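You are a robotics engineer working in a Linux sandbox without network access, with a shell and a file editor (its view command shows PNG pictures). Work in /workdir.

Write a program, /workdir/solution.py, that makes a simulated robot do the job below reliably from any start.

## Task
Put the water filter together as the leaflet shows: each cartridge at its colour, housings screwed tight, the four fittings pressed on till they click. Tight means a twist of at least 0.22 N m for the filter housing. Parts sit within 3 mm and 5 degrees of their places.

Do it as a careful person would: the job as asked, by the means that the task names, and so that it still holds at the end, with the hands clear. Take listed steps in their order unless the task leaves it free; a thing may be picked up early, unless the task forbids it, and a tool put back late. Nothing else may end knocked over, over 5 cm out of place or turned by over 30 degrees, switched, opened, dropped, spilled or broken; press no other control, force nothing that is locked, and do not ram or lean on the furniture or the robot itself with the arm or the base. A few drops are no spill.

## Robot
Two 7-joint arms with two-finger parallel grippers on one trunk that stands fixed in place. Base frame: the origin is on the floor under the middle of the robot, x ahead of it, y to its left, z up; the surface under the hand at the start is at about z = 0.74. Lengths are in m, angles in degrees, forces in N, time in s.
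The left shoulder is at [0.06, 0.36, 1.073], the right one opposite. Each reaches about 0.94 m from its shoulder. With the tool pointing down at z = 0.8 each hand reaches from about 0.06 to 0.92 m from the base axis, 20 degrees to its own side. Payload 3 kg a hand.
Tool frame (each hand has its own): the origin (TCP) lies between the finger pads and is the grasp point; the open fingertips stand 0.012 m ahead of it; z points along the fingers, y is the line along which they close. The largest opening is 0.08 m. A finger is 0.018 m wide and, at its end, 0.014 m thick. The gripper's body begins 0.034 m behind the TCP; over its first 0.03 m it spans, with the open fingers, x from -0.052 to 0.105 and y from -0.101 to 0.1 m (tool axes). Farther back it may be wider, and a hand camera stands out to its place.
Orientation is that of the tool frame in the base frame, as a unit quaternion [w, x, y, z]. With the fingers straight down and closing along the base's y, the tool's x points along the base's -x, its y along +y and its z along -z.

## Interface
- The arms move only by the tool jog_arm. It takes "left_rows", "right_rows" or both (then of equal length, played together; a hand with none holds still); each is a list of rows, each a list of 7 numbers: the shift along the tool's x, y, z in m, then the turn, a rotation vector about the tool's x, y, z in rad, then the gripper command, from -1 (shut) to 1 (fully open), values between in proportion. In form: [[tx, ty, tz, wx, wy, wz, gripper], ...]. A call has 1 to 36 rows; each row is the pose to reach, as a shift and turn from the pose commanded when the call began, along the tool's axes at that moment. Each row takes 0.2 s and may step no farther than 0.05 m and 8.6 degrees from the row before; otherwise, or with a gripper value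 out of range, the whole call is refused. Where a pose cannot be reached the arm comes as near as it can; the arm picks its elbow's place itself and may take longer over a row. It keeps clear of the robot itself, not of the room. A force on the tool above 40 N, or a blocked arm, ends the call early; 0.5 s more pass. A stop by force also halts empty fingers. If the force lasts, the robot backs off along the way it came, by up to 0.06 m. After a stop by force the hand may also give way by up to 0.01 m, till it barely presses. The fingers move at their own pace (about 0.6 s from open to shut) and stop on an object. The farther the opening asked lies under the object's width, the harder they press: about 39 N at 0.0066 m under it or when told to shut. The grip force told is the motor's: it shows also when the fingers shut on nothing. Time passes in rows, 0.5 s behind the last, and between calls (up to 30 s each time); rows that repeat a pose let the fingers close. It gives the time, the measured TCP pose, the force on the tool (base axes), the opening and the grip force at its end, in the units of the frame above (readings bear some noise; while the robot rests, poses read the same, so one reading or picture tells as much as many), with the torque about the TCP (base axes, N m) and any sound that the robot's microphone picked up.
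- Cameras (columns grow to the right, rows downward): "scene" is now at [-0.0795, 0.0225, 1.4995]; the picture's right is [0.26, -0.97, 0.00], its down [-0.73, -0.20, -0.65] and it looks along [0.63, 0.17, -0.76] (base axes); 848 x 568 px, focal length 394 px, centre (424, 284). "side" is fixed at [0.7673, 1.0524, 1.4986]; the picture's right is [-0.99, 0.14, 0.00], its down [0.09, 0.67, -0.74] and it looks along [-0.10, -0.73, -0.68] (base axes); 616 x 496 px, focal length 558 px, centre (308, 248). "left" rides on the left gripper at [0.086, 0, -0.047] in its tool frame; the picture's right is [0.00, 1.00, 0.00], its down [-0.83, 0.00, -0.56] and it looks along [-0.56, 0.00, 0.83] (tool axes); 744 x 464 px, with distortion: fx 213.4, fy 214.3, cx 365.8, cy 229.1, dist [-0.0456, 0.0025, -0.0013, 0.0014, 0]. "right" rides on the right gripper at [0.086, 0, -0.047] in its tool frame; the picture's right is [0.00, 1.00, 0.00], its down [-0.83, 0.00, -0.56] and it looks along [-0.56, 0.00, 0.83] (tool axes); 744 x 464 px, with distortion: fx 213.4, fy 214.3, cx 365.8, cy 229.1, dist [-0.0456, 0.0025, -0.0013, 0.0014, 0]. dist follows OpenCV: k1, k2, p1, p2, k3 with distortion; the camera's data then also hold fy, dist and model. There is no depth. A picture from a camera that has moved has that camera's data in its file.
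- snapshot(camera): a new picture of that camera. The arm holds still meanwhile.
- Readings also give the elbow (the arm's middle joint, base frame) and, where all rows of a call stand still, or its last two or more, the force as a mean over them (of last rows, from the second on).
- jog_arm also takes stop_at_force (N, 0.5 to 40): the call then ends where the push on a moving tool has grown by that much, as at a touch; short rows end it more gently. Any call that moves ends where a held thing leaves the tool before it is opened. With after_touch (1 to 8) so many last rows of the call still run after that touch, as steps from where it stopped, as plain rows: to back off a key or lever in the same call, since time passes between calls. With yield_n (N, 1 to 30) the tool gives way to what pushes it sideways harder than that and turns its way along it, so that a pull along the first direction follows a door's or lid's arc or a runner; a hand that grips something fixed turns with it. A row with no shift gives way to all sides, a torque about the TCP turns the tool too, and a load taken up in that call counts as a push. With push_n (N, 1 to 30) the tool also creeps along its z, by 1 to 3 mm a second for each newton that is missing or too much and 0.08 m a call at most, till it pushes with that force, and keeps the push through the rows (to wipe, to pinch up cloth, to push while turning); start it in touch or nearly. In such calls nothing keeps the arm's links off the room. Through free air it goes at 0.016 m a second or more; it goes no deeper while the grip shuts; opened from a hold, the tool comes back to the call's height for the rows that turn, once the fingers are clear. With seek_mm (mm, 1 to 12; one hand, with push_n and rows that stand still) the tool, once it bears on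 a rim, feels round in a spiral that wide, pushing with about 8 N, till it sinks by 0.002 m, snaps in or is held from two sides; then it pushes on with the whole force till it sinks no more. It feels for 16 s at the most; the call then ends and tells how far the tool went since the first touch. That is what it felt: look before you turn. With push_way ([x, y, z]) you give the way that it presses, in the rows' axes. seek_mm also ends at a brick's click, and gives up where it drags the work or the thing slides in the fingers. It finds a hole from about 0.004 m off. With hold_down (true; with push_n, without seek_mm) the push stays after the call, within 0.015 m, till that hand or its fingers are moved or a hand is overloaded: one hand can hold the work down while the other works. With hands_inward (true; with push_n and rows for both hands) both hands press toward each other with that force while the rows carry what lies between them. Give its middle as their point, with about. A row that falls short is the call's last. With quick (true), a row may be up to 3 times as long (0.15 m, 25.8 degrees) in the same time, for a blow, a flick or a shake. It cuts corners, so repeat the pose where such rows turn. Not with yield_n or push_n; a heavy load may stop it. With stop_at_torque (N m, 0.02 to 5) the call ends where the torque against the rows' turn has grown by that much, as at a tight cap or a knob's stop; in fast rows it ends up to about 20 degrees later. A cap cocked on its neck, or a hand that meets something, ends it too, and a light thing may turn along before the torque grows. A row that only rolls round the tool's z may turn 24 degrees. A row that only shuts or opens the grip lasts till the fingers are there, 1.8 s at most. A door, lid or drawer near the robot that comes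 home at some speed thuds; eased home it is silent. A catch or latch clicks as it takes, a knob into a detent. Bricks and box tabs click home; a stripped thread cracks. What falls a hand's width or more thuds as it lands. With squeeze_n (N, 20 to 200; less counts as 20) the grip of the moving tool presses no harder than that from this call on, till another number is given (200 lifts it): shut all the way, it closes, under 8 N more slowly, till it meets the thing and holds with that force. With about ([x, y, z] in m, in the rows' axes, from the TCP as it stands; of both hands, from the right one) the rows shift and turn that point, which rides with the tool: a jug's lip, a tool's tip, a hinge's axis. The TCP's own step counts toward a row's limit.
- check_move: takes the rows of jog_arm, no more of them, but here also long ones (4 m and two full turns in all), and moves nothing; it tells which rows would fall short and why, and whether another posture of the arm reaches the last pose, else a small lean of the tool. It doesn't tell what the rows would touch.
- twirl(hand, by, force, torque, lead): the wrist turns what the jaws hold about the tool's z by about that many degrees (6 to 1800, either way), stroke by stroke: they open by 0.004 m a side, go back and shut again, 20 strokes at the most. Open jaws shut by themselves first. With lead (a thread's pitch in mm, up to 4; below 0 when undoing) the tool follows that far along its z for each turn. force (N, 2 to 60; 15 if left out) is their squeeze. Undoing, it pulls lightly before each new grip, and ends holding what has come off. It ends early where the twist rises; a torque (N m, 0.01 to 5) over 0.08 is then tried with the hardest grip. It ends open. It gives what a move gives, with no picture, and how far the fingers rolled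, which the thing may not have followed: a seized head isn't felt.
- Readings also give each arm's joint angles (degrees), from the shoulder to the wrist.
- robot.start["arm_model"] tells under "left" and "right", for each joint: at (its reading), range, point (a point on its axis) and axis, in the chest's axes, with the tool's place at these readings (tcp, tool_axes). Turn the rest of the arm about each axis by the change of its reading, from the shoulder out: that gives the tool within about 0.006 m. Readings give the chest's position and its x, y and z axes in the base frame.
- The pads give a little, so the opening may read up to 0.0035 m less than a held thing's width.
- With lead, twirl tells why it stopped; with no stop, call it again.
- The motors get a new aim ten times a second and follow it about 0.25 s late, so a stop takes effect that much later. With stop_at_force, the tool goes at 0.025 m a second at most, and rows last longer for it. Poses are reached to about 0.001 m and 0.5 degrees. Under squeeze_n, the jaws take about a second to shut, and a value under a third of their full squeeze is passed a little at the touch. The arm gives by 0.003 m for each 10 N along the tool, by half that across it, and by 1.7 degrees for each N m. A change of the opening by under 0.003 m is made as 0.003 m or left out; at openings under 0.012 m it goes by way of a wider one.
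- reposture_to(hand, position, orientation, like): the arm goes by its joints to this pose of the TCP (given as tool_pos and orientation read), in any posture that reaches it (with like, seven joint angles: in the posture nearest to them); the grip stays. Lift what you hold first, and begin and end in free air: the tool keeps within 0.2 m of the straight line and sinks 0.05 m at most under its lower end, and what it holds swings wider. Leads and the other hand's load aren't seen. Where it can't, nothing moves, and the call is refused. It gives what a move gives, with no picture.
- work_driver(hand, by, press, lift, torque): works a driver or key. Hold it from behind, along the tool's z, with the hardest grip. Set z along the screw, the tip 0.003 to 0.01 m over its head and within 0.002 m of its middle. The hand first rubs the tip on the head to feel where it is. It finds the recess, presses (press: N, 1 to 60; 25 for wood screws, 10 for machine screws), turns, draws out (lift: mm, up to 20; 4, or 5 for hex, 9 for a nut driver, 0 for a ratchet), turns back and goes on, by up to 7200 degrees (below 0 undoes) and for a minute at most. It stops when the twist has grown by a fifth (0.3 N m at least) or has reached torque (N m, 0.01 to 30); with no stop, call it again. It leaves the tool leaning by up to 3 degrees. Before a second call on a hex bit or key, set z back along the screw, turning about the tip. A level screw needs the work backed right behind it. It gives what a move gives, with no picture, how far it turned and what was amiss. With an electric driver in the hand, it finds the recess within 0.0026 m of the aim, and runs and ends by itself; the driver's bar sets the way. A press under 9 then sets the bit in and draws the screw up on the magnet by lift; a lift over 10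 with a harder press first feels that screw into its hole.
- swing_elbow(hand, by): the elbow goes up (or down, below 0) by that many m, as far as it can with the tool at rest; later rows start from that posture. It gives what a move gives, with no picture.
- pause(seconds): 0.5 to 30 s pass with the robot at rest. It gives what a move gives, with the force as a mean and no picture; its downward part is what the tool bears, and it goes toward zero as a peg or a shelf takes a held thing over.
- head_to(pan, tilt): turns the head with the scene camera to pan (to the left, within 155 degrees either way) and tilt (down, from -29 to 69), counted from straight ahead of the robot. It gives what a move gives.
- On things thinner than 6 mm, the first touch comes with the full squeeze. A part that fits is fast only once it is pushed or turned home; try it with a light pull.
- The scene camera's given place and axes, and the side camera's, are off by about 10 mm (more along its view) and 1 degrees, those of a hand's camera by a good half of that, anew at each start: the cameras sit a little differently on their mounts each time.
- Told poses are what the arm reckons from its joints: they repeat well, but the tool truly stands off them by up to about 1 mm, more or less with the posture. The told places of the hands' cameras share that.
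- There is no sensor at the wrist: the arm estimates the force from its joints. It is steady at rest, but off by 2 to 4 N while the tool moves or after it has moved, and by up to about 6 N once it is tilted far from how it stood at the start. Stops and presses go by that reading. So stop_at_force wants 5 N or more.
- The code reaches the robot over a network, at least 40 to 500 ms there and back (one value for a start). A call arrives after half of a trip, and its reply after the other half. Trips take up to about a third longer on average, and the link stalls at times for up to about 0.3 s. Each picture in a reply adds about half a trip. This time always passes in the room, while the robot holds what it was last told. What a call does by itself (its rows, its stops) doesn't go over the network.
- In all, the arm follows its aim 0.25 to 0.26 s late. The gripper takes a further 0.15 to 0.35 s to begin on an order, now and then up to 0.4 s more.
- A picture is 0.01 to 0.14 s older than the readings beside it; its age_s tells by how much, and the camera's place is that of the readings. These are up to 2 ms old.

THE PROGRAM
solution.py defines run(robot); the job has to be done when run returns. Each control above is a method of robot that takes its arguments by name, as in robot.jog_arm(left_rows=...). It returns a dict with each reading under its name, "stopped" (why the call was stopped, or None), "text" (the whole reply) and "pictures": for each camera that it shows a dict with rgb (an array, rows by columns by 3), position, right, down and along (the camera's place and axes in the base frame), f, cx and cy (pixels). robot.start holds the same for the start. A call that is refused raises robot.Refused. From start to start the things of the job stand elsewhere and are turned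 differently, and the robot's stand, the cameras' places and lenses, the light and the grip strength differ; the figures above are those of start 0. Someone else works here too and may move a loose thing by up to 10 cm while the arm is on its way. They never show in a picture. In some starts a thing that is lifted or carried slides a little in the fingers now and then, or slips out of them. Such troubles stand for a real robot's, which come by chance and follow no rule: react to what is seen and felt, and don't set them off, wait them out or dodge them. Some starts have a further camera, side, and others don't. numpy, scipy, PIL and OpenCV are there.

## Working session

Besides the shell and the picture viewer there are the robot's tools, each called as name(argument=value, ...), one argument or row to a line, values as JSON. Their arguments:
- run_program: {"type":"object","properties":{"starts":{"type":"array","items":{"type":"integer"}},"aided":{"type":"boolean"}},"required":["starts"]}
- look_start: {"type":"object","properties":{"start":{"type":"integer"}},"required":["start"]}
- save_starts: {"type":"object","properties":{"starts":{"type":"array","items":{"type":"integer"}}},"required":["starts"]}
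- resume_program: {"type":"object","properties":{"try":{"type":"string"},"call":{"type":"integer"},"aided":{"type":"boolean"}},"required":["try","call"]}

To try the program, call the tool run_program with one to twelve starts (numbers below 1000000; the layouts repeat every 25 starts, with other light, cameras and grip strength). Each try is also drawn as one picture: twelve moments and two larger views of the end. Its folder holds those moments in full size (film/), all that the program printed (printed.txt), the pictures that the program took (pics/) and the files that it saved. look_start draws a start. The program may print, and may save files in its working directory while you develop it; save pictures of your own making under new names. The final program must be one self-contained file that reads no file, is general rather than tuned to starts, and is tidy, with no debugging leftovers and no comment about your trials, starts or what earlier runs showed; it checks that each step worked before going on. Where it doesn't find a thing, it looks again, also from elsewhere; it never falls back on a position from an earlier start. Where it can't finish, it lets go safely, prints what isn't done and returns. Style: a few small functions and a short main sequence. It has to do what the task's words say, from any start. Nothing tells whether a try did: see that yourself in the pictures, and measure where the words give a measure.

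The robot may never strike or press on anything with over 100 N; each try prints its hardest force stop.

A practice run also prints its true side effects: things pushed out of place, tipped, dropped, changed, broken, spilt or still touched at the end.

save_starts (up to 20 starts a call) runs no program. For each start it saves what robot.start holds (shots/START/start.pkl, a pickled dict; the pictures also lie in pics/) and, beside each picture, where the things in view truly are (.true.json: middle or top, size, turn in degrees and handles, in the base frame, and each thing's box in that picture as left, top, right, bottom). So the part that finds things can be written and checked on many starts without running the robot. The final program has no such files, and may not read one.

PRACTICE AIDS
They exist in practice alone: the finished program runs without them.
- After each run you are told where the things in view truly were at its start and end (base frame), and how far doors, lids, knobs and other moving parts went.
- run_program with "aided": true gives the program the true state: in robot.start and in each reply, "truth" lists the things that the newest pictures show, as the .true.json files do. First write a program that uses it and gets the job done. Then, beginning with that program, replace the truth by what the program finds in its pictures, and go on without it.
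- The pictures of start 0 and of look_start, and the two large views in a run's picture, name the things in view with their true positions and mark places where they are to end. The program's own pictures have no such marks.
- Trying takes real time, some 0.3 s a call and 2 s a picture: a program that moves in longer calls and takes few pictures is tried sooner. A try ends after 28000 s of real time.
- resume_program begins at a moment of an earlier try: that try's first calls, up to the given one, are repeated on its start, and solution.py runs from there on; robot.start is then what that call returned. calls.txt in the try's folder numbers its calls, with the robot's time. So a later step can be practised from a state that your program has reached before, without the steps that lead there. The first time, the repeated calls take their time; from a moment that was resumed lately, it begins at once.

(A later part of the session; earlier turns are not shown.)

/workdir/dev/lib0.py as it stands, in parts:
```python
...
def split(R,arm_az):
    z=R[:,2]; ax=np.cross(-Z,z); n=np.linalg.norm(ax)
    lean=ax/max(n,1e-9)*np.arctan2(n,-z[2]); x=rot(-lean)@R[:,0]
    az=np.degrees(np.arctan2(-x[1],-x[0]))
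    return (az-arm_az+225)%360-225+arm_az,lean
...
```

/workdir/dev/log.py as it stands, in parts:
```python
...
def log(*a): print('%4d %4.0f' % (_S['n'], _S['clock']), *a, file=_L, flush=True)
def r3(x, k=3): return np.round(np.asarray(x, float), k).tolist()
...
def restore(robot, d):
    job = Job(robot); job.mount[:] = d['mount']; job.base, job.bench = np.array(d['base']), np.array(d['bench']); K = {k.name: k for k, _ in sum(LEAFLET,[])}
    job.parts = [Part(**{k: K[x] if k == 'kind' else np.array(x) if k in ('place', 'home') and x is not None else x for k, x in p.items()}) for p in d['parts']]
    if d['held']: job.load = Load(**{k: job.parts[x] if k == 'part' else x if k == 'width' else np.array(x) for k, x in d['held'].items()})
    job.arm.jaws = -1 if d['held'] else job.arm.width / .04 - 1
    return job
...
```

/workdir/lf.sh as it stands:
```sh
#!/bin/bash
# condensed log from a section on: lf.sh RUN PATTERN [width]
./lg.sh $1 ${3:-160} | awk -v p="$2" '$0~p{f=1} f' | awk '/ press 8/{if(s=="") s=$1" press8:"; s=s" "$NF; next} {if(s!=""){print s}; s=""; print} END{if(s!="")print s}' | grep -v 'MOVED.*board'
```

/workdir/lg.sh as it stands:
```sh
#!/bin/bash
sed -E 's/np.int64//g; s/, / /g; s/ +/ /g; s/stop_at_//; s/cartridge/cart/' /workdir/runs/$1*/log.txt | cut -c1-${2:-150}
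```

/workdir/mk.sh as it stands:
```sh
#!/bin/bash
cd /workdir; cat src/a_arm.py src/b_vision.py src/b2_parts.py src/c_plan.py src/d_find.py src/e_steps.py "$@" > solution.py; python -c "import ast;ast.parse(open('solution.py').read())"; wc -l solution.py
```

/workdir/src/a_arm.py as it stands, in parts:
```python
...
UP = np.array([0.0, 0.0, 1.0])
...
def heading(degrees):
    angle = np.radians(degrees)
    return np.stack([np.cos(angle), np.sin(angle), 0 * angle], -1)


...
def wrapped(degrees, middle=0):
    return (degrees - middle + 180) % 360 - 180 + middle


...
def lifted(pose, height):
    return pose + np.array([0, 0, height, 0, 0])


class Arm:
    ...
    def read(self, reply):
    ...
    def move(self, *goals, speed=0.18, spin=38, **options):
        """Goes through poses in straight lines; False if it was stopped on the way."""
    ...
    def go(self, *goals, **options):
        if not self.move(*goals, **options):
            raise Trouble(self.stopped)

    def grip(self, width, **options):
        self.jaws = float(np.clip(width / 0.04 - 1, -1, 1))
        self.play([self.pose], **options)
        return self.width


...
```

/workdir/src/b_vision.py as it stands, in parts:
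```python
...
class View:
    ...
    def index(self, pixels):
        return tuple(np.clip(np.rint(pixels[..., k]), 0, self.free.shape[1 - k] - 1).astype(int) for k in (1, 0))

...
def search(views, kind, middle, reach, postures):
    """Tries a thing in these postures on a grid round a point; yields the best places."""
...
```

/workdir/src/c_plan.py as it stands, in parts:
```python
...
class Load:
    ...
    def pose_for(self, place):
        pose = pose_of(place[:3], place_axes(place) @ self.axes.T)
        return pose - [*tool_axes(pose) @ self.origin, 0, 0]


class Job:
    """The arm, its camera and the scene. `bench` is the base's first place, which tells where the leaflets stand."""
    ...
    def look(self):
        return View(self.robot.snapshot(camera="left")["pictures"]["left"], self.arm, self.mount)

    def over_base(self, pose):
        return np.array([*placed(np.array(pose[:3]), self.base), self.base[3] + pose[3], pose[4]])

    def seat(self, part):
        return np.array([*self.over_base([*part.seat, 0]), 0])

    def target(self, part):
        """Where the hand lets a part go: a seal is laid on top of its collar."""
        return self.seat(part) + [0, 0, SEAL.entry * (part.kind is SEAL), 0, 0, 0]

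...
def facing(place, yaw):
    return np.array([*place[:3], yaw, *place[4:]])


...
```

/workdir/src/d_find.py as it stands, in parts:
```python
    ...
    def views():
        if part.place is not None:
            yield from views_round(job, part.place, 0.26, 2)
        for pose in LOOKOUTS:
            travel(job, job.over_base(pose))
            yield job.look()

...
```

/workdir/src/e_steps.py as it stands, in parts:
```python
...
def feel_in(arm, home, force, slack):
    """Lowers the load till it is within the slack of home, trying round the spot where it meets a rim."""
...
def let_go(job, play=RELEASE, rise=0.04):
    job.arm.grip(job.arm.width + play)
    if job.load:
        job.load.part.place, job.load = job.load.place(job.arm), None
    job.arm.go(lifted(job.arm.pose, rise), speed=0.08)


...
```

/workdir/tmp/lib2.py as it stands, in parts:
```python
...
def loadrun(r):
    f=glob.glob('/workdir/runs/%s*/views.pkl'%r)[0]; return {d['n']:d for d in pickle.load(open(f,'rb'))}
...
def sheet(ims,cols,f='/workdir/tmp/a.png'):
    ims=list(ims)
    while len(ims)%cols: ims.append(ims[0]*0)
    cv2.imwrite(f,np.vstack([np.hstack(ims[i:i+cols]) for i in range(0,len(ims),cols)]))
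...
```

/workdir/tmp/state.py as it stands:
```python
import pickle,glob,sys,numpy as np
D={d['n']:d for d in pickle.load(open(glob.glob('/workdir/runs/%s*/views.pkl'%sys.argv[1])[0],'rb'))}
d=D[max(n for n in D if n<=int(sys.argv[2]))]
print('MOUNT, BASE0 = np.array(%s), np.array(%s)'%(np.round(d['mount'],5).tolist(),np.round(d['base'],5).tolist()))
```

```bash
cd /workdir && cat tmp/lib2.py; ls runs/032_start7/pics | grep png | sort -n | tr '\n' ' ' | cut -c1-900; python - <<'EOF'
from PIL import Image
import os
def g(s,n):
    d=f'runs/032_start{s}/pics/'
    f=[x for x in os.listdir(d) if x.endswith('png') and abs(int(x.split('_')[0])-n)<=0]
    return Image.open(d+f[0]).convert('RGB')
ims=[g(7,399),g(7,401),g(21,419),g(4,428)]
W=Image.new('RGB',(1488,928))
for i,im in enumerate(ims): W.paste(im,((i%2)*744,(i//2)*464))
W.save('tmp/a.png')
EOF
```

```text
import pickle,glob,time,sys,os,json
os.environ['OPENBLAS_NUM_THREADS']='1'
exec(''.join(open(f).read() for f in sorted(glob.glob('/workdir/src/*.py'),key=lambda f:f.replace('b2','bz'))))
np.set_printoptions(precision=4,suppress=True,linewidth=170)
KINDS={k.name:k for k,_ in sum(LEAFLET,[])}
class FA:
    def __init__(s,d): s.position,s.axes=d['tool']; s.width=d['w']; s.shoulder=np.array([.06,.36,1.073]); s.aim,s.aim_axes=s.position,s.axes
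    unwound=Arm.unwound; pose=Arm.pose
def mk(d,m=None):
    v=View(d,FA(d),d['mount'].copy() if m is None else m); v.d=d; return v
def loadrun(r):
    f=glob.glob('/workdir/runs/%s*/views.pkl'%r)[0]; return {d['n']:d for d in pickle.load(open(f,'rb'))}
def mkjob(d):
    job=Job.__new__(Job); job.arm=FA(d); job.mount=d['mount']; job.base=d['base']; job.bench=d['bench']; job.table=.74
    job.parts=[Part(**dict(p,kind=KINDS[p['kind']])) for p in d['parts']]
    job.load=d['held'] and Load(**dict(d['held'],part=job.parts[d['held']['part']])); return job
def draw(v,items,k=3,crop=None,size=130):
    im=cv2.resize((v.rgb*(.6+.4*v.free[...,None])).astype(np.uint8)[...,::-1],None,fx=k,fy=k,interpolation=cv2.INTER_CUBIC)
    for o,p in items:
        e,pt=o.outline((v.eye-p[:3])@place_axes(p)); e=placed(e,p); mid,inw=v.normals(e); f,ok=v.trace(e,pt,1.5)
        for q,n,g in zip(mid,inw,ok):
            P=lambda q:tuple(np.round((q+.5)*k-.5).astype(int).clip(-9999,9999).tolist())
            cv2.circle(im,P(q),1,(0,255,0) if g.any() else (255,0,255),-1)
    if crop is not None:
        c=(v.pixels(np.array(crop))*k).astype(int); s=int(size*k)//2; im=np.pad(im,((s,s),(s,s),(0,0))); c=np.clip(c,0,np.array(im.shape[1::-1])-2*s); im=im[c[1]:c[1]+2*s,c[0]:c[0]+2*s]
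    return im[::-1,::-1].copy()
def sheet(ims,cols,f='/workdir/tmp/a.png'):
    ims=list(ims)
    while len(ims)%cols: ims.append(ims[0]*0)
    cv2.imwrite(f,np.vstack([np.hstack(ims[i:i+cols]) for i in range(0,len(ims),cols)]))
def layout(s):
    T={}
    for f in glob.glob(f'/workdir/shots/{s}/pics/*.true.json'):
        for t in json.load(open(f))['things']: T[(t['name'],tuple(t['centre']))]=t
    T=list(T.values()); job=Job.__new__(Job); job.arm=FA(dict(tool=(np.array([.5,.4,1.]),tool_axes(np.zeros(5))),w=.08)); job.table=.74; job.load=None
    b=[t for t in T if t['name']=='filter base'][0]; job.base=job.bench=np.array([*(b['centre'][:2]+.004*heading(b['yaw']+180)[:2]),.774,b['yaw']+180,0,0])
    N={'seal':'housing seal','housing':'filter housing','yellow cartridge':'sediment','black cartridge':'carbon','green cartridge':'mineral'}
    job.parts=[]
    for k,_ in sum(LEAFLET,[]):
        t=[t for t in T if N.get(k.name,k.name) in t['name']][0]; T.remove(t); yaw=wrapped(t['yaw']+270) if k.keyed else 0
        p=np.array([*(t['centre'][:2]-{'elbow':.0055,'spout':.0165}.get(k.name,0)*heading(yaw)[:2]),.74+k.rest,yaw,0,0]); job.parts.append(Part(k,p,p))
    return job
000_left.png 000_right.png 000_scene.png 000_side.png 005_left.png 009_left.png 014_left.png 018_left.png 022_left.png 026_left.png 030_left.png 034_left.png 036_left.png 048_left.png 054_left.png 066_left.png 071_left.png 073_left.png 084_left.png 090_left.png 102_left.png 107_left.png 109_left.png 120_left.png 125_left.png 137_left.png 142_left.png 144_left.png 154_left.png 157_left.png 166_left.png 170_left.png 172_left.png 182_left.png 185_left.png 194_left.png 197_left.png 200_left.png 211_left.png 214_left.png 223_left.png 226_left.png 228_left.png 238_left.png 242_left.png 294_left.png 297_left.png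 300_left.png 302_left.png 313_left.png 317_left.png 319_left.png 370_left.png 373_left.png 375_left.png 385_left.png 389_left.png 445_left.png 448_left.png 450_left.png 460_left.png 462_left.png 466_left.png 470_left.png 473_left.png 475_left.png 485_left.png 487_left.png 491_left.png 4Traceback (most recent call last):
  File "<stdin>", line 7, in <module>
  File "<stdin>", line 6, in g
IndexError: list index out of range
```

View /workdir/tmp/a.png

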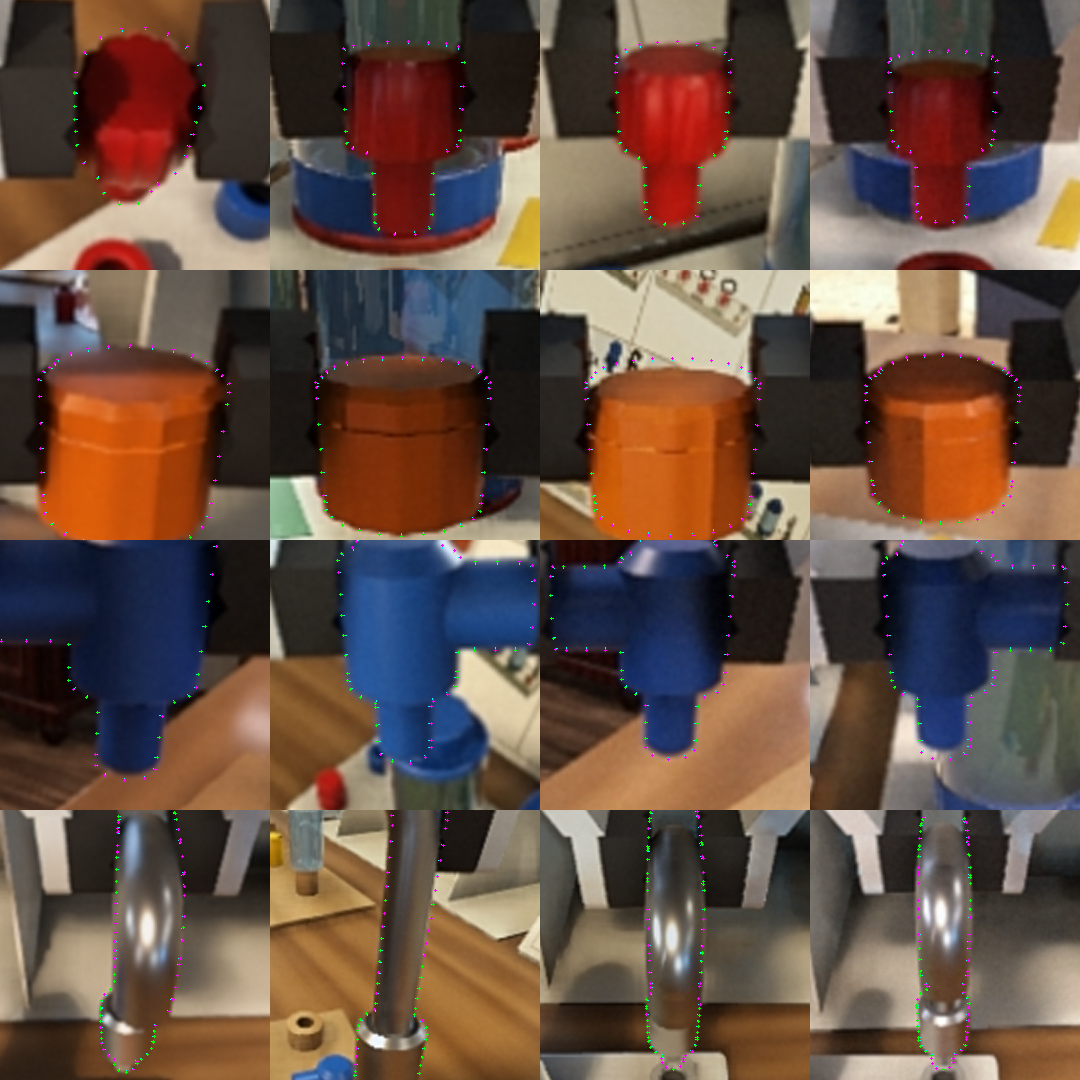

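```bash
cd /workdir && cat > tmp/pic.py <<'EOF'
import os,glob
from PIL import Image
def g(run,n):
    """picture of my call number n"""
    d=glob.glob(f'/workdir/runs/{run}*')[0]
    snaps=[int(l.split()[0]) for l in open(d+'/calls.txt') if 'snapshot' in l]
    files=sorted((f for f in os.listdir(d+'/pics') if f.endswith('_left.png') and not f.startswith('000')),key=lambda f:int(f.split('_')[0]))
    return Image.open(d+'/pics/'+files[snaps.index(n)]).convert('RGB')
def grid(ims,cols,f='/workdir/tmp/a.png',box=None,k=1):
    ims=[im.rotate(180) for im in ims]
    if box: ims=[im.crop(box) for im in ims]
    ims=[im.resize((int(im.width*k),int(im.height*k)),Image.BICUBIC) for im in ims]
    w,h=ims[0].size; W=Image.new('RGB',(w*cols,h*((len(ims)+cols-1)//cols)))
    for i,im in enumerate(ims): W.paste(im,((i%cols)*w,(i//cols)*h))
    W.save(f)
EOF
python - <<'EOF'
exec(open('/workdir/tmp/pic.py').read())
grid([g('032_start7',399),g('032_start7',401),g('032_start21',419),g('032_start4',428),g('032_start0',405),g('032_start21',539)],3,box=(292,50,462,270),k=2.6)
EOF
```

```text
(no output)
```

View /workdir/tmp/a.png

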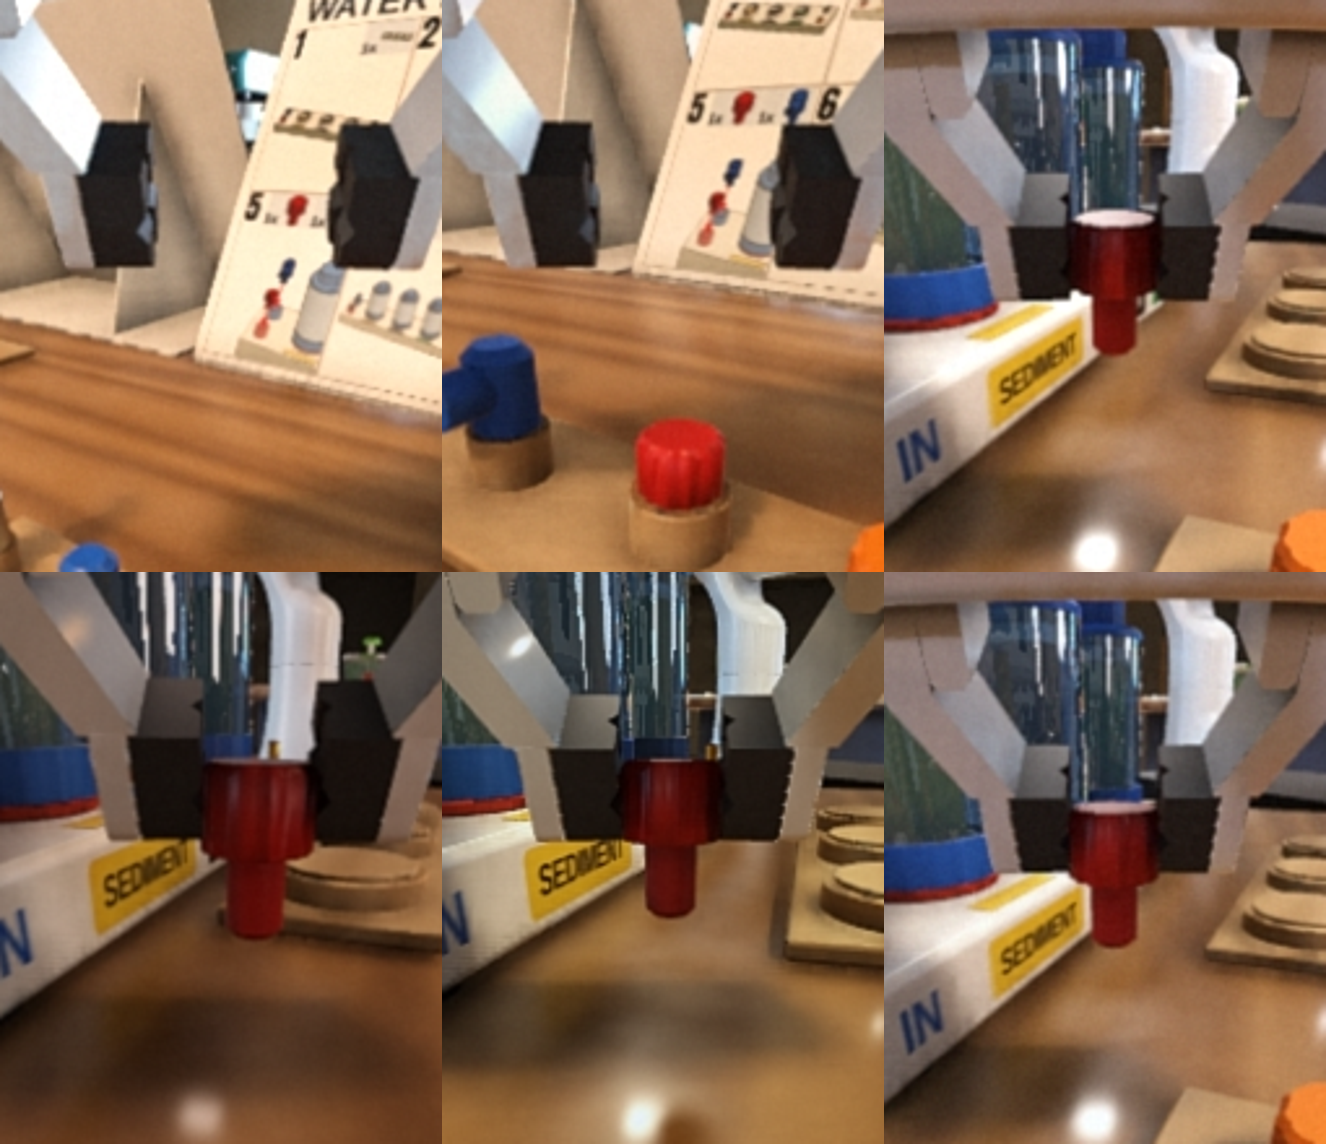

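```bash
cd /workdir && cat > dev/x2.py <<'EOF'

def _run(robot):
    job = Job(robot); arm = job.arm; arm.jaws = .031/.04-1
    def truth():
        job.look(); return [t for t in _S['truth'] if 'stopper' in t['name']][0]
    for az, pitch, ahead, z, sq in [(-10,25,0,.027,200),(-10,25,0,.027,20),(-10,25,-.004,.027,200),(-10,25,-.004,.024,200),(-10,25,0,.024,200),(-10,25,.003,.027,200),(-10,0,0,.027,200),(-10,0,.004,.027,200),(-10,0,-.004,.027,200),(-10,12,0,.027,200),(-10,12,-.002,.025,200),(-10,35,-.005,.026,200)]:
        t = truth(); c = np.array(t['centre']); c[2] = .748
        pose = np.r_[c + ahead*heading(az) + z*UP, az, pitch]
        arm.go(lifted(pose,.04)); arm.go(pose, speed=.04)
        t1 = truth()
        w = arm.grip(0, squeeze_n=sq); o=_S['last']
        t2 = truth()
        log(az, pitch, ahead, z, sq, 'w', w, o['left_finger_force'], o['left_ft_force'], 'pre', r3((np.array(t1['centre'])-t['centre'])*1000), 'moved', r3((np.array(t2['centre'])-t['centre'])*1000), t['yaw'], t2['yaw'], t2['tilt'], r3((arm.position-pose[:3])*1000,1))
        arm.grip(.031); arm.go(lifted(pose,.045))
    _S['job']=None
EOF
./mk.sh dev/log.py dev/x2.py
```

```text
1339 solution.py
```

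resume_program(
  try="032_start7",
  call=401,
  aided=true,
)

```text
start 7: the program ran to its end; ended at 854 s after 96 calls; force stops 3, the hardest at 54 N; side effects: none; picture: runs/033_start7/film.png
truly, at the start (base frame, m): filter base middle [0.682, 0.284, 0.765], turned -142.0 degrees; housing seal middle [0.628, 0.427, 0.758], turned -135.0 degrees; sediment cartridge middle [0.806, 0.49, 0.785], turned -133.0 degrees; housing seal middle [0.572, 0.37, 0.758], turned -135.0 degrees; carbon cartridge middle [0.866, 0.558, 0.785], turned -156.0 degrees; housing seal middle [0.516, 0.313, 0.758], turned -135.0 degrees; mineral cartridge middle [0.893, 0.48, 0.785], turned -128.0 degrees; filter housing middle [0.536, 0.086, 0.794], turned -127.0 degrees; filter housing middle [0.416, 0.238, 0.794], turned -136.0 degrees; filter housing middle [0.358, 0.12, 0.794], turned -124.0 degrees; spout middle [0.771, 0.639, 0.801], turned -136.0 degrees; tap knob middle [0.665, 0.511, 0.758], turned -136.0 degrees; inlet elbow middle [0.737, 0.588, 0.766], turned -136.0 degrees; drain stopper middle [0.701, 0.546, 0.762], turned -136.0 degrees; feeder leaflet middle [0.651, -0.015, 0.873], turned 45.0 degrees; feeder flower middle [0.795, -0.11, 0.763], turned 45.0 degrees
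truly, at the end (base frame, m): filter base middle [0.655, 0.288, 0.765], turned -141.0 degrees; housing seal middle [0.659, 0.291, 0.776], turned -140.0 degrees; sediment cartridge middle [0.728, 0.346, 0.819], turned 178.0 degrees; housing seal middle [0.728, 0.346, 0.776], turned -114.0 degrees; carbon cartridge middle [0.659, 0.291, 0.819], turned -165.0 degrees; housing seal middle [0.59, 0.235, 0.776], turned 178.0 degrees; mineral cartridge middle [0.59, 0.236, 0.819], turned -147.0 degrees; filter housing middle [0.658, 0.291, 0.832], turned 12.0 degrees; filter housing middle [0.59, 0.236, 0.832], turned 36.0 degrees; filter housing middle [0.727, 0.346, 0.832], turned 45.0 degrees; spout middle [0.776, 0.641, 0.8], turned -130.0 degrees; tap knob middle [0.673, 0.51, 0.758], turned -135.0 degrees; inlet elbow middle [0.748, 0.588, 0.766], turned -129.0 degrees; drain stopper middle [0.714, 0.545, 0.762], turned -134.0 degrees; fittings board middle [0.735, 0.566, 0.751], turned -134.0 degrees; seal board middle [0.574, 0.371, 0.749], turned -134.0 degrees
```

```bash
cd /workdir && ./lg.sh 033 220 | grep -v MOVED; python - <<'EOF'
exec(open('/workdir/tmp/lib2.py').read())
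D=loadrun('033'); N=sorted(D)
ims=[]
for n in [N[i] for i in (1,2,7,8,19,20,22,23)]:
    ims.append(cv2.resize(D[n]['rgb'][::-1,::-1,::-1][70:210,307:447].copy(),None,fx=2.4,fy=2.4,interpolation=cv2.INTER_CUBIC))
sheet(ims,4)
EOF
```

```text
 6 747 -10 25 0 0.027 200 w 0.0168 35.1 [-0.2 0.6 3.7] pre [0.0 0.0 0.0] moved [2.0 0.0 0.0] -136.0 -135.0 0 [0.3 0.4 2.1]
 14 757 -10 25 0 0.027 20 w 0.0175 13.8 [-1.4 1.7 4.8] pre [0.0 0.0 0.0] moved [2.0 0.0 0.0] -135.0 -134.0 0 [-0.1 0.0 2.1]
 22 766 -10 25 -0.004 0.027 200 w 0.0168 35.3 [0.0 1.5 1.7] pre [0.0 0.0 0.0] moved [1.0 0.0 0.0] -134.0 -134.0 0 [0.2 0.3 1.3]
 30 776 -10 25 -0.004 0.024 200 w 0.021 35.6 [-1.0 0.4 0.8] pre [0.0 0.0 0.0] moved [0.0 0.0 0.0] -134.0 -134.0 0 [-0.1 -0.3 0.0]
 38 785 -10 25 0 0.024 200 w 0.021 34.9 [0.9 2.3 -0.2] pre [0.0 0.0 0.0] moved [0.0 0.0 0.0] -134.0 -134.0 0 [0.3 -0.3 0.2]
 46 794 -10 25 0.003 0.027 200 w 0.021 34.6 [1.1 -0.1 -0.5] pre [0.0 0.0 0.0] moved [0.0 0.0 0.0] -134.0 -134.0 0 [0.3 -0.3 -0.3]
 54 804 -10 0 0 0.027 200 w 0.0168 34.6 [0.0 0.4 0.9] pre [0.0 0.0 0.0] moved [0.0 0.0 0.0] -134.0 -135.0 1 [0.3 0.3 0.3]
 62 813 -10 0 0.004 0.027 200 w 0.0168 34.6 [1.1 0.3 0.3] pre [0.0 0.0 0.0] moved [0.0 0.0 0.0] -135.0 -134.0 0 [-0.0 0.1 -0.1]
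 70 822 -10 0 -0.004 0.027 200 w 0.0168 35.1 [0.2 0.4 -0.5] pre [0.0 0.0 0.0] moved [0.0 0.0 0.0] -134.0 -134.0 1 [0.0 -0.3 -0.4]
 78 832 -10 12 0 0.027 200 w 0.0168 34.8 [-1.1 0.2 2.1] pre [0.0 0.0 0.0] moved [0.0 0.0 0.0] -134.0 -134.0 0 [0.1 0.0 0.9]
 86 840 -10 12 -0.002 0.025 200 w 0.021 35.4 [-0.3 -0.5 -1.1] pre [0.0 0.0 0.0] moved [0.0 0.0 0.0] -134.0 -134.0 0 [-0.3 -0.2 -0.2]
 94 850 -10 35 -0.005 0.026 200 w 0.0164 35.4 [-1.0 1.8 1.3] pre [0.0 0.0 0.0] moved [8.0 -1.0 0.0] -134.0 -134.0 3 [0.4 0.0 0.3]
```

View /workdir/tmp/a.png

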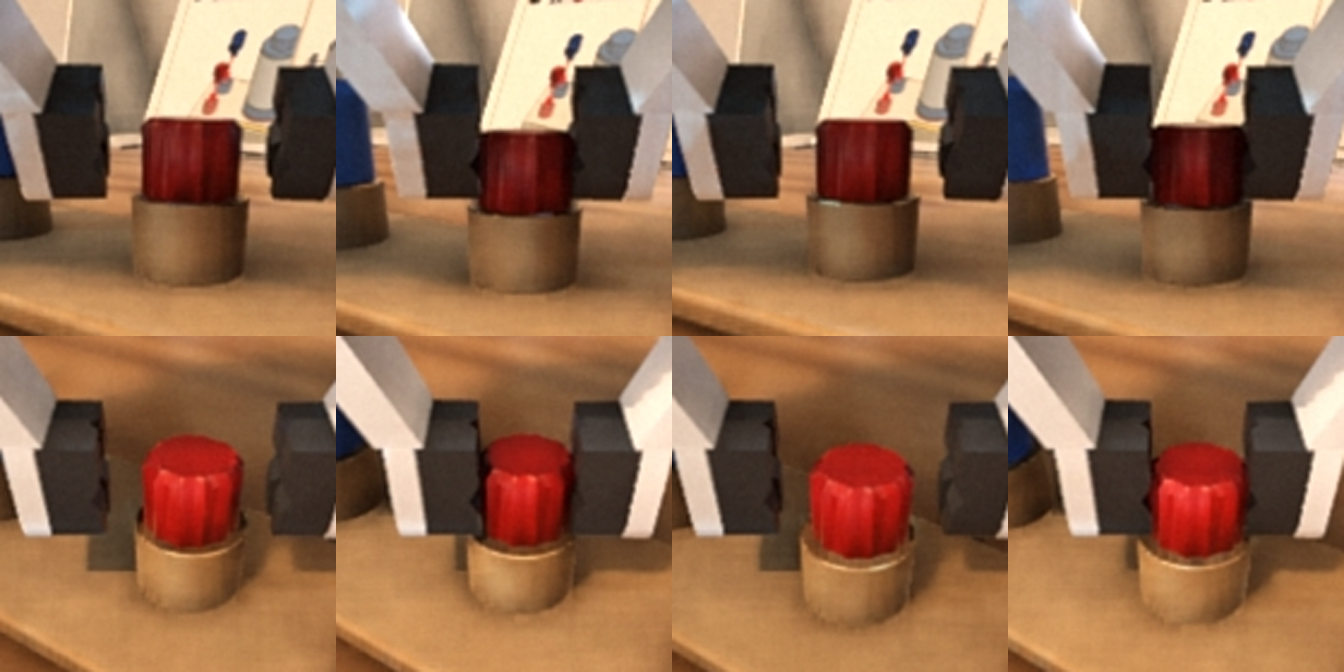

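```bash
cd /workdir && for r in runs/03[12]_start*; do echo "== $r"; python - $r <<'EOF'
import sys,re
part=None
for l in open(sys.argv[1]+'/log.txt'):
    if '=====' in l: part=l.split('=====')[1].split('[')[0].strip()
    m=re.search(r"load (\w+) \(\[(.*?)\], 'err \[(.*?)\](.*?)tilt (\d+)",l)
    if m:
        e=[float(x) for x in m[3].split(',')]
        if (max(map(abs,e))>2.1 or int(m[5])>2 or m[1]!='ok') and part not in('spout','elbow'): print(part,l.strip()[:170])
    if 'left the tool' in l and '!!' in l: print(part,l.strip()[:130])
EOF
done
```

```text
== runs/031_start0
== runs/031_start14
== runs/031_start21
seal 60  122   !! {} the held thing left the tool; the comman [] [0.711, 0.332, 0.823] [-1.3, -0.6, -0.2] 0.0
seal 336  627   load SLID ([0.21], 'err [-0.5, -0.4, -7.6] tilt 38') 0.0042 [0.7556 0.3255 0.8036 -50 -14 -12]err [2.6, -3.5, -8.4] tilt 38
seal 339  632   load ok ([0.29], 'err [1.4, -1.1, -8.6] tilt 24') 0.0042
== runs/031_start4
housing 330  519   load SLID ([0.31], 'err [0.5, 0.2, 0.6] tilt 1') 0.0551 [0.5864 0.3519 0.7716 -90 1 0]err [0.5, -1.5, -2.4] tilt 1
housing 334  524   load ok ([0.39], 'err [0.6, -1.7, -2.6] tilt 1') 0.0551
== runs/032_start0
stopper 405  758   load ok ([0.39], 'err [2.3, 3.8, -0.1] tilt 2') 0.0167
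stopper 408  762   load ok ([0.48], 'err [2.8, 4.5, 0.1] tilt 2') 0.0167
stopper 523  939   load ok ([0.5], 'err [1.4, 2.7, 0.4] tilt 1') 0.0167
elbow 1330 2344   !! {} the held thing left the tool; the comman [] [0.776, 0.565, 0.806] [-0.5, -0.6, -3.1] 0.0036
spout 1384 2446   !! {} the held thing left the tool; the comman [] [0.453, 0.264, 0.852] [-3.8, -2.9, -1.1] 0.0283
spout 1454 2717   !! {'stop_at_force': 8} the held thing left the tool; the comman [] [0.754, 0.553, 0.829] [-0.8, -0.7, -3.3] 0.0
spout 1642 3047   !! {} the held thing left the tool; the comman [] [0.485, 0.152, 0.848] [-1.6, -1.1, -2.0] 0.0295
== runs/032_start14
housing 345  549   load SLID ([0.27], 'err [-0.5, -1.0, 0.2] tilt 0') 0.0542 [0.6185 0.3685 0.7753 -0 0 3]err [4.4, -0.7, -4.8] tilt 0
housing 349  553   load ok ([0.36], 'err [4.1, -0.1, -4.5] tilt 3') 0.0542
housing 498  831   load ok ([0.26], 'err [0.9, -1.0, -2.2] tilt 1') 0.0541
housing 502  836   load SLID ([0.24], 'err [-0.1, -1.4, -1.9] tilt 1') 0.0541 [0.6871 0.2983 0.8810 -90 1 -0]err [0.9, -0.4, 0.0] tilt 1
housing 507  843   !! {'stop_at_force': 8} the held thing left the tool; the comman [] [0.685, 0.296, 0.862] [0.8, -0.2, 1.5] 0.0
== runs/032_start21
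green cartridge 186  359   load SLID ([0.33], 'err [-2.1, 1.6, 2.5] tilt 9') 0.0367 [0.6262 0.2064 0.8021 -40 -5 -5]err [1.0, -1.8, -0.3] tilt 9
stopper 419  845   load ok ([0.23], 'err [2.5, 5.3, -1.3] tilt 6') 0.0165
stopper 427  867   load ok ([0.28], 'err [3.3, 4.8, -1.5] tilt 6') 0.0165
== runs/032_start4
seal 105  164   load SLID ([0.12], 'err [1.0, -0.8, 3.4] tilt 7') 0.0043 [0.6594 0.2809 0.7986 -50 3 2]err [1.4, -2.1, -3.4] tilt 7
seal 107  165   load ok ([0.5], 'err [1.0, -1.5, -3.5] tilt 5') 0.0043
housing 353  561   load SLID ([0.26], 'err [1.0, -0.1, 1.1] tilt 0') 0.0551 [0.5896 0.3564 0.7716 -90 1 -0]err [0.5, -1.9, -2.4] tilt 0
housing 357  566   load ok ([0.42], 'err [-0.1, -2.0, -3.3] tilt 1') 0.0551
stopper 428  688   load ok ([0.41], 'err [-0.3, 1.2, 2.6] tilt 0') 0.0166
knob 560  937   load ok ([0.32], 'err [-0.0, 0.0, 2.5] tilt 1') 0.0234
spout 612 1008   !! {} the held thing left the tool; the comman [] [0.513, 0.176, 0.882] [-0.3, 0.5, 0.3] 0.0184
== runs/032_start7
housing 203  347   load SLID ([-0.02], 'err [1.0, -0.2, 15.8] tilt 0') 0.0536 [0.5545 0.3124 0.7594 -60 -0 -0]err [0.4, 0.5, 0.4] tilt 0
housing 272  487   load SLID ([0.31], 'err [-0.1, -0.1, 0.4] tilt 0') 0.0539 [0.6927 0.4197 0.7715 -50 1 1]err [1.5, -2.0, -2.5] tilt 0
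housing 276  492   load SLID ([0.38], 'err [1.8, -2.5, -2.8] tilt 1') 0.0539 [0.7539 0.3433 0.8819 -50 -1 -1]err [0.1, -0.5, -0.1] tilt 1
== runs/032_start9
seal 38   72   load SLID ([0.37], 'err [-0.2, 1.2, 1.2] tilt 1') 0.0043 [0.6430 0.2138 0.8017 -60 -0 0]err [1.0, -1.2, -1.3] tilt 1
black cartridge 237  413   load ok ([0.67], 'err [2.8, 0.9, -0.9] tilt 0') 0.0378
black cartridge 240  417   load ok ([0.65], 'err [2.4, 0.4, -0.2] tilt 0') 0.0378
```

```bash
cd /workdir && ./lf.sh 032_start21 'calibrated' 150 | sed -n '14,75p' | grep -v 'base ok'
```

```text
 23 46 sight spout ok [0.8229 0.5995 0.7480 119 0 0] [0.26 0.0 0.3] err [-2.1 -1.0 1.0] yaw -7.2 tilt 3
 23 46 ===== seal [-0.088 0 0.002 0]
 23 46 plan [0.0 0.0 0.0 0.025 0.01 0.005] pick [-20.0 0.0] False -60 1s
 26 61 sight seal ok [0.5177 0.3367 0.7583 0 0 0] [0.74] err [-0.3 -0.3 0.3] tilt 0
 28 63 sight seal ok [0.5179 0.3368 0.7583 0 0 0] [0.8] err [-0.1 -0.2 0.3] tilt 0
 33 73 taken 0.0042 0.0046
 37 79 load ok ([0.61] 'err [-0.2 0.8 -0.3] tilt 1') 0.0046 
 42 87 ring [1.0 -0.2 13.5] [-0.0 0.0] err [0.9 0.2 -0.5] tilt 1
 45 94 press 32 left 2.0
 48 102 press 32 left 0.5
 51 105 ring [1.0 -0.7 -0.6] [-0.0 0.0] err [-0.2 -0.6 -0.6] tilt 0
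 51 105 ===== seal [0.088 0 0.002 0]
 51 105 plan [0.0 0.0 0.0 0.025 0.01 0.005] pick [-80.0 0.0] False -50 1s
 55 111 sight seal ok [0.4561 0.2873 0.7583 0 0 0] [0.71] err [0.1 0.3 0.3] tilt 0
 55 111 sight housing ok [0.3797 0.1912 0.7400 0 0 0] [0.27] err [0.7 1.2 0.0] tilt 0
 57 113 sight seal ok [0.4562 0.2862 0.7583 0 0 0] [0.78] err [0.2 -0.8 0.3] tilt 0
 62 124 taken 0.0044 0.0046
 65 130 load ok ([0.63] 'err [-0.3 0.6 -0.1] tilt 1') 0.0046 
 70 138 ring [0.6 -0.9 11.9] [-2.0 -1.0] err [0.7 -1.0 -1.1] tilt 1
 73 146 press 32 left 2.2
 77 155 !! {'force': 32} the force on the tool passed its limit a [] [0.754 0.328 0.791] [-3.6 0.9 6.8] 0.0505
 77 155 press 32 left 0.7
 80 158 ring [0.7 -0.3 -0.3] [-0.0 1.0] err [-0.2 -0.4 -0.3] tilt 0
 80 158 ===== seal [0.0 0 0.002 0]
 80 158 plan [0.0 0.0 0.0 0.025 0.01 0.005] pick [-40.0 0.0] False -50 1s
 84 164 sight seal ok [0.5804 0.3877 0.7583 0 0 0] [0.75] err [-0.6 0.7 0.3] tilt 1
 86 166 sight seal ok [0.5806 0.3877 0.7583 0 0 0] [0.79] err [-0.4 0.7 0.3] tilt 1
 91 177 taken 0.0042 0.0044
 95 183 load ok ([0.59] 'err [-0.8 0.8 0.2] tilt 1') 0.0044 
 100 191 ring [1.0 -1.2 8.5] [8.0 12.0] err [0.8 -0.9 -0.5] tilt 15
 103 200 press 32 left 1.9
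 107 209 !! {'force': 32} the force on the tool passed its limit a [] [0.687 0.272 0.791] [-0.7 -2.0 6.4] 0.0513
 107 209 press 32 left 0.7
 110 213 ring [0.3 -0.4 -0.4] [-0.0 1.0] err [0.5 -0.2 -0.4] tilt 0
 110 213 ===== yellow cart [0.088 0 0 0]
 110 213 plan [0.0 0.0 0.0 0.0 0.074 0.038] pick [40.0 0.0] False -50 1s
 114 221 sight yellow cart ok [0.8358 0.5009 0.7400 0 0 0] [0.53] err [-0.2 -0.1 0.0] tilt 0
 114 221 sight green cart ok [0.9464 0.5181 0.7400 0 0 0] [0.47] err [0.4 0.1 0.0] tilt 0
 114 221 sight black cart ok [0.8939 0.5546 0.7400 0 0 0] [0.45] err [-0.1 -0.4 0.0] tilt 0
 116 223 sight yellow cart ok [0.8356 0.5007 0.7400 0 0 0] [0.6] err [-0.4 -0.3 0.0] tilt 0
 121 233 taken 0.0372 0.0372
 125 240 load ok ([0.51] 'err [0.0 0.6 0.2] tilt 0') 0.037 
 128 245 load ok ([0.52] 'err [0.0 0.2 0.2] tilt 0') 0.037 
 130 252 press 32 left 0.3
 136 260 sight yellow cart ok [0.7546 0.3278 0.7740 40 0 0] [0.47] err [0.6 -0.2 0.0] tilt 0
 136 260 ===== black cart [0.0 0 0 0]
 136 260 plan [0.0 25.0 0.0 0.0 0.08 0.038] pick [0.0 25.0] False -30 1s
 139 266 sight black cart ok [0.8945 0.5544 0.7400 0 0 0] [0.72] err [0.5 -0.6 0.0] tilt 0
 139 266 sight green cart ok [0.9468 0.5177 0.7400 0 0 0] [0.36] err [0.8 -0.3 0.0] tilt 0
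 141 268 sight black cart ok [0.8946 0.5546 0.7400 0 0 0] [0.72] err [0.6 -0.4 0.0] tilt 0
```

```bash
cd /workdir && cat > tmp/mkres.py <<'EOF'
"""mkres.py RUN N -> dev/state.py holding the job state at snapshot N"""
import sys,pickle,glob,numpy as np
D={d['n']:d for d in pickle.load(open(glob.glob('/workdir/runs/%s*/views.pkl'%sys.argv[1])[0],'rb'))}
d=D[int(sys.argv[2])]
def cv(x):
    if isinstance(x,np.ndarray): return x.tolist()
    if isinstance(x,dict): return {k:cv(v) for k,v in x.items()}
    if isinstance(x,(list,tuple)): return [cv(v) for v in x]
    if isinstance(x,np.generic): return x.item()
    return x
open('/workdir/dev/state.py','w').write('\nSTATE = %r\n'%cv({k:d[k] for k in('mount','base','bench','parts','held')}))
EOF
python tmp/mkres.py 032_start14 349; cat > dev/x3.py <<'EOF'

def _run(robot):
    job = restore(robot, STATE); arm = job.arm; part = job.load.part
    def truth(tag):
        o=_S.get('last'); job.look(); t=min([t for t in _S['truth'] if 'filter housing' in t['name']], key=lambda t: np.linalg.norm(t['centre'][:2]-job.base[:2]))
        log(tag, t['centre'], t['yaw'], t['tilt'], r3(arm.position,4), o and o['left_ft_torque'], o and o['left_ft_force'], o and o.get('stopped'))
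    home = job.load.pose_for(facing(job.target(part), 0))
    log(home, arm.pose)
    arm.move(lifted(home, 0.02), speed=0.025, stop_at_force=8); truth('down')
    feel_in(arm, home, 8, 0.0135); truth('in')
    let_go(job, 0.013, 0.012); truth('let go')
    turn=0
    for _ in range(10):
        start = job.over_base([*part.seat[:2], 0.096, -32, 0])
        arm.grip(0.068)
        arm.go(start, spin=110, quick=True)
        arm.grip(0); truth('grip')
        arm.move(arm.pose - [0, 0, 0, 116, 0], spin=100 if turn < 680 else 25, push_n=10, stop_at_torque=0.5)
        if _ in(0,8): log(_S['last']['text'])
        stroke = wrapped(start[3] - arm.pose[3]); truth('stroke %.0f'%stroke)
        turn += stroke
        if arm.stopped and stroke < 6: break
    _S['job']=None
EOF
./mk.sh dev/log.py dev/state.py dev/x3.py
```

```text
1349 solution.py
```

resume_program(
  try="032_start14",
  call=349,
  aided=true,
)

```text
start 14: the program ran to its end; ended at 637 s after 63 calls; force stops 3, the hardest at 52 N; side effects: wf housing0 is still touched; picture: runs/034_start14/film.png
truly, at the start (base frame, m): filter base middle [0.683, 0.292, 0.765], turned -137.0 degrees; housing seal middle [0.608, 0.384, 0.758], turned -152.0 degrees; sediment cartridge middle [0.82, 0.483, 0.785], turned -128.0 degrees; housing seal middle [0.537, 0.346, 0.758], turned -152.0 degrees; carbon cartridge middle [0.927, 0.619, 0.785], turned -145.0 degrees; housing seal middle [0.467, 0.308, 0.758], turned -152.0 degrees; mineral cartridge middle [0.951, 0.495, 0.785], turned -137.0 degrees; filter housing middle [0.49, 0.023, 0.794], turned -136.0 degrees; filter housing middle [0.386, 0.175, 0.794], turned -117.0 degrees; filter housing middle [0.375, 0.062, 0.794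], turned -123.0 degrees; spout middle [0.825, 0.671, 0.801], turned -136.0 degrees; tap knob middle [0.719, 0.544, 0.758], turned -136.0 degrees; inlet elbow middle [0.791, 0.62, 0.766], turned -136.0 degrees; drain stopper middle [0.755, 0.578, 0.762], turned -136.0 degrees; feeder leaflet middle [0.651, -0.015, 0.873], turned 45.0 degrees; seal board middle [0.537, 0.346, 0.749], turned -152.0 degrees
truly, at the end (base frame, m): filter base middle [0.682, 0.294, 0.765], turned -137.0 degrees; housing seal middle [0.686, 0.296, 0.776], turned -162.0 degrees; sediment cartridge middle [0.75, 0.357, 0.819], turned -139.0 degrees; housing seal middle [0.75, 0.357, 0.776], turned 179.0 degrees; carbon cartridge middle [0.685, 0.297, 0.819], turned -136.0 degrees; housing seal middle [0.622, 0.236, 0.776], turned 178.0 degrees; mineral cartridge middle [0.622, 0.236, 0.819], turned 163.0 degrees; filter housing middle [0.685, 0.296, 0.832], turned 96.0 degrees; filter housing middle [0.621, 0.236, 0.832], turned 66.0 degrees; filter housing middle [0.749, 0.357, 0.832], turned 70.0 degrees; spout middle [0.825, 0.671, 0.801], turned -136.0 degrees; tap knob middle [0.719, 0.544, 0.758], turned -136.0 degrees; inlet elbow middle [0.791, 0.62, 0.766], turned -136.0 degrees; drain stopper middle [0.755, 0.578, 0.762], turned -136.0 degrees; seal board middle [0.537, 0.345, 0.749], turned -152.0 degrees; water filter leaflet middle [0.961, 0.298, 0.873], turned -135.0 degrees
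```

```bash
cd /workdir && ./lg.sh 034 200 | grep -v '^right\|MOVED\|chest\|elbow\|joint\|head pan\|orientation'
```

```text
 0 0 [ 0.6791 0.2959 0.8655 0.0061 12.752 ] [ 0.6789 0.2959 0.9671 0.1139 12.7436]
 2 558 down [0.681 0.296 0.856] -76.0 3 [0.6794 0.2958 0.8852] [0.08 -0.18 0.22] [-0.7 -0.8 0.1] None
 4 561 press 8 left 7.1
 5 561 in [0.682 0.296 0.844] -78.0 4 [0.68 0.2959 0.8726] [0.04 -0.11 0.2] [-0.2 -0.7 2.4] stopped in row 8 (left hand): the force on the tool changed by as much as was asked; the commanded pose now 
 8 563 let go [0.686 0.296 0.843] -78.0 0 [0.6798 0.2958 0.8835] [0.1 -0.08 0.06] [0.0 -1.0 1.3] None
 12 567 grip [0.685 0.296 0.843] -78.0 0 [0.6848 0.2954 0.8706] [-0.09 -0.12 0.12] [0.5 -0.6 1.6] None
 13 570 clock: 569.7
left_tool_pos: [0.6852 0.296 0.8695]
left_ft_force: [-2.3 0.3 10.8]
left_ft_torque: [-0.09 0.06 0.15]
left_gripper_width: 0.055
left_finger_force: 36.1
stops so far: 3 the hardest at 52 N
 14 570 stroke 116 [0.685 0.296 0.841] 166.0 0 [0.6852 0.296 0.8695] [-0.09 0.06 0.15] [-2.3 0.3 10.8] None
 18 575 grip [0.685 0.296 0.841] 166.0 0 [0.6851 0.2957 0.8704] [0.03 -0.06 0.05] [0.8 -1.2 1.6] None
 20 578 stroke 116 [0.685 0.296 0.84] 50.0 0 [0.6851 0.2955 0.8692] [0.17 -0.05 0.0] [-3.1 0.0 10.2] None
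 24 583 grip [0.685 0.296 0.84] 50.0 0 [0.6858 0.2965 0.8703] [0.04 -0.18 0.11] [-0.3 -1.1 2.0] None
 26 586 stroke 116 [0.685 0.296 0.839] -66.0 0 [0.6846 0.2954 0.869] [-0.13 0.38 0.22] [-3.6 -1.6 9.7] None
 30 591 grip [0.685 0.297 0.839] -66.0 0 [0.6856 0.2961 0.8702] [0.02 0.03 0.15] [0.8 -0.2 2.6] None
 32 593 stroke 116 [0.685 0.297 0.837] 177.0 0 [0.6847 0.2953 0.8688] [-0.08 0.21 0.11] [-3.7 -1.0 10.3] None
 36 599 grip [0.685 0.297 0.837] 178.0 0 [0.6859 0.2966 0.8694] [0.0 0.06 0.11] [2.4 -1.9 1.3] None
 38 601 stroke 116 [0.685 0.297 0.836] 62.0 0 [0.6846 0.2954 0.8682] [0.0 0.01 0.09] [-4.8 -2.5 9.7] None
 42 607 grip [0.685 0.296 0.836] 62.0 0 [0.685 0.296 0.871] [-0.12 -0.12 0.09] [0.8 0.7 1.1] None
 44 609 stroke 116 [0.685 0.296 0.835] -54.0 0 [0.6851 0.2959 0.8695] [-0.03 -0.28 0.27] [-3.2 -0.3 9.9] None
 48 614 grip [0.685 0.296 0.835] -54.0 0 [0.6856 0.2961 0.8656] [-0.07 0.04 0.15] [0.7 0.2 0.1] None
 50 621 stroke 115.9 z 0.8644 True 0.24
 51 621 stroke 116 [0.685 0.296 0.833] -170.0 0 [0.6848 0.2955 0.8644] [-0.27 0.07 0.24] [-5.0 -1.1 9.5] None
 55 626 grip [0.685 0.296 0.833] -170.0 0 [0.6854 0.2961 0.8699] [-0.03 -0.12 0.07] [1.0 -0.8 1.0] None
 56 631 stroke 95.3 z 0.8687 False -0.19
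 57 631 stroke 95 [0.685 0.296 0.832] 96.0 0 [0.6852 0.2951 0.8687] [0.01 0.6 -0.19] [2.1 -0.8 2.9] stopped in row 20 (left hand): the torque grew by the amount asked; the commanded pose is now the me
 61 636 grip [0.685 0.296 0.832] 97.0 0 [0.6854 0.2962 0.8697] [-0.33 -0.1 -0.03] [-0.3 -0.6 0.8] None
 62 637 stroke 1.0 z 0.8697 False -0.38
 62 637 clock: 637.0
left_tool_pos: [0.6854 0.2962 0.8697]
left_ft_force: [0.7 0.9 1.2]
left_ft_torque: [-0.15 -0.03 -0.38]
left_gripper_width: 0.0542
left_finger_force: 35.9
stops so far: 3 the hardest at 52 N
stopped in row 2 (left hand): the torque grew by the amount asked; the commanded pose is now the measured one
 63 637 stroke 1 [0.685 0.296 0.832] 96.0 0 [0.6854 0.2962 0.8697] [-0.15 -0.03 -0.38] [0.7 0.9 1.2] stopped in row 2 (left hand): the torque grew by the amount asked; the commanded pose is now the me
```

```bash
cd /workdir && sed -n 376,390p runs/032_start14/calls.txt; cat > dev/x3.py <<'EOF'

def _run(robot):
    job = restore(robot, STATE); arm = job.arm; part = job.load.part; job.load=None
    log(robot.start['text'])
    def truth(tag):
        o=_S.get('last'); job.look(); t=min([t for t in _S['truth'] if 'filter housing' in t['name']], key=lambda t: np.linalg.norm(t['centre'][:2]-job.base[:2]))
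        log(tag, t['centre'], t['yaw'], t['tilt'], r3(arm.position,4), o and o['left_ft_torque'], o and o['left_ft_force'], o and o.get('stopped'))
    truth('start')
    for _ in range(2):
        start = job.over_base([*part.seat[:2], 0.096, -32, 0])
        arm.grip(0.068)
        arm.go(start, spin=110, quick=True)
        arm.grip(0); truth('grip')
        for k in range(8):
            arm.move(arm.pose - [0, 0, 0, 14, 0], spin=25, push_n=10, stop_at_torque=0.5)
            truth('turn')
            if arm.stopped: break
    _S['job']=None
EOF
./mk.sh dev/log.py dev/state.py dev/x3.py
```

```text
376 602.5 s jog_arm
377 604.1 s jog_arm
378 606.3 s jog_arm
379 608.0 s jog_arm
380 610.0 s jog_arm
381 611.9 s jog_arm
382 617.3 s jog_arm
383 618.9 s jog_arm
384 620.6 s jog_arm
385 622.5 s jog_arm
386 624.2 s jog_arm
387 630.0 s jog_arm
388 631.6 s jog_arm
389 633.0 s jog_arm
390 635.0 s jog_arm
1344 solution.py
```

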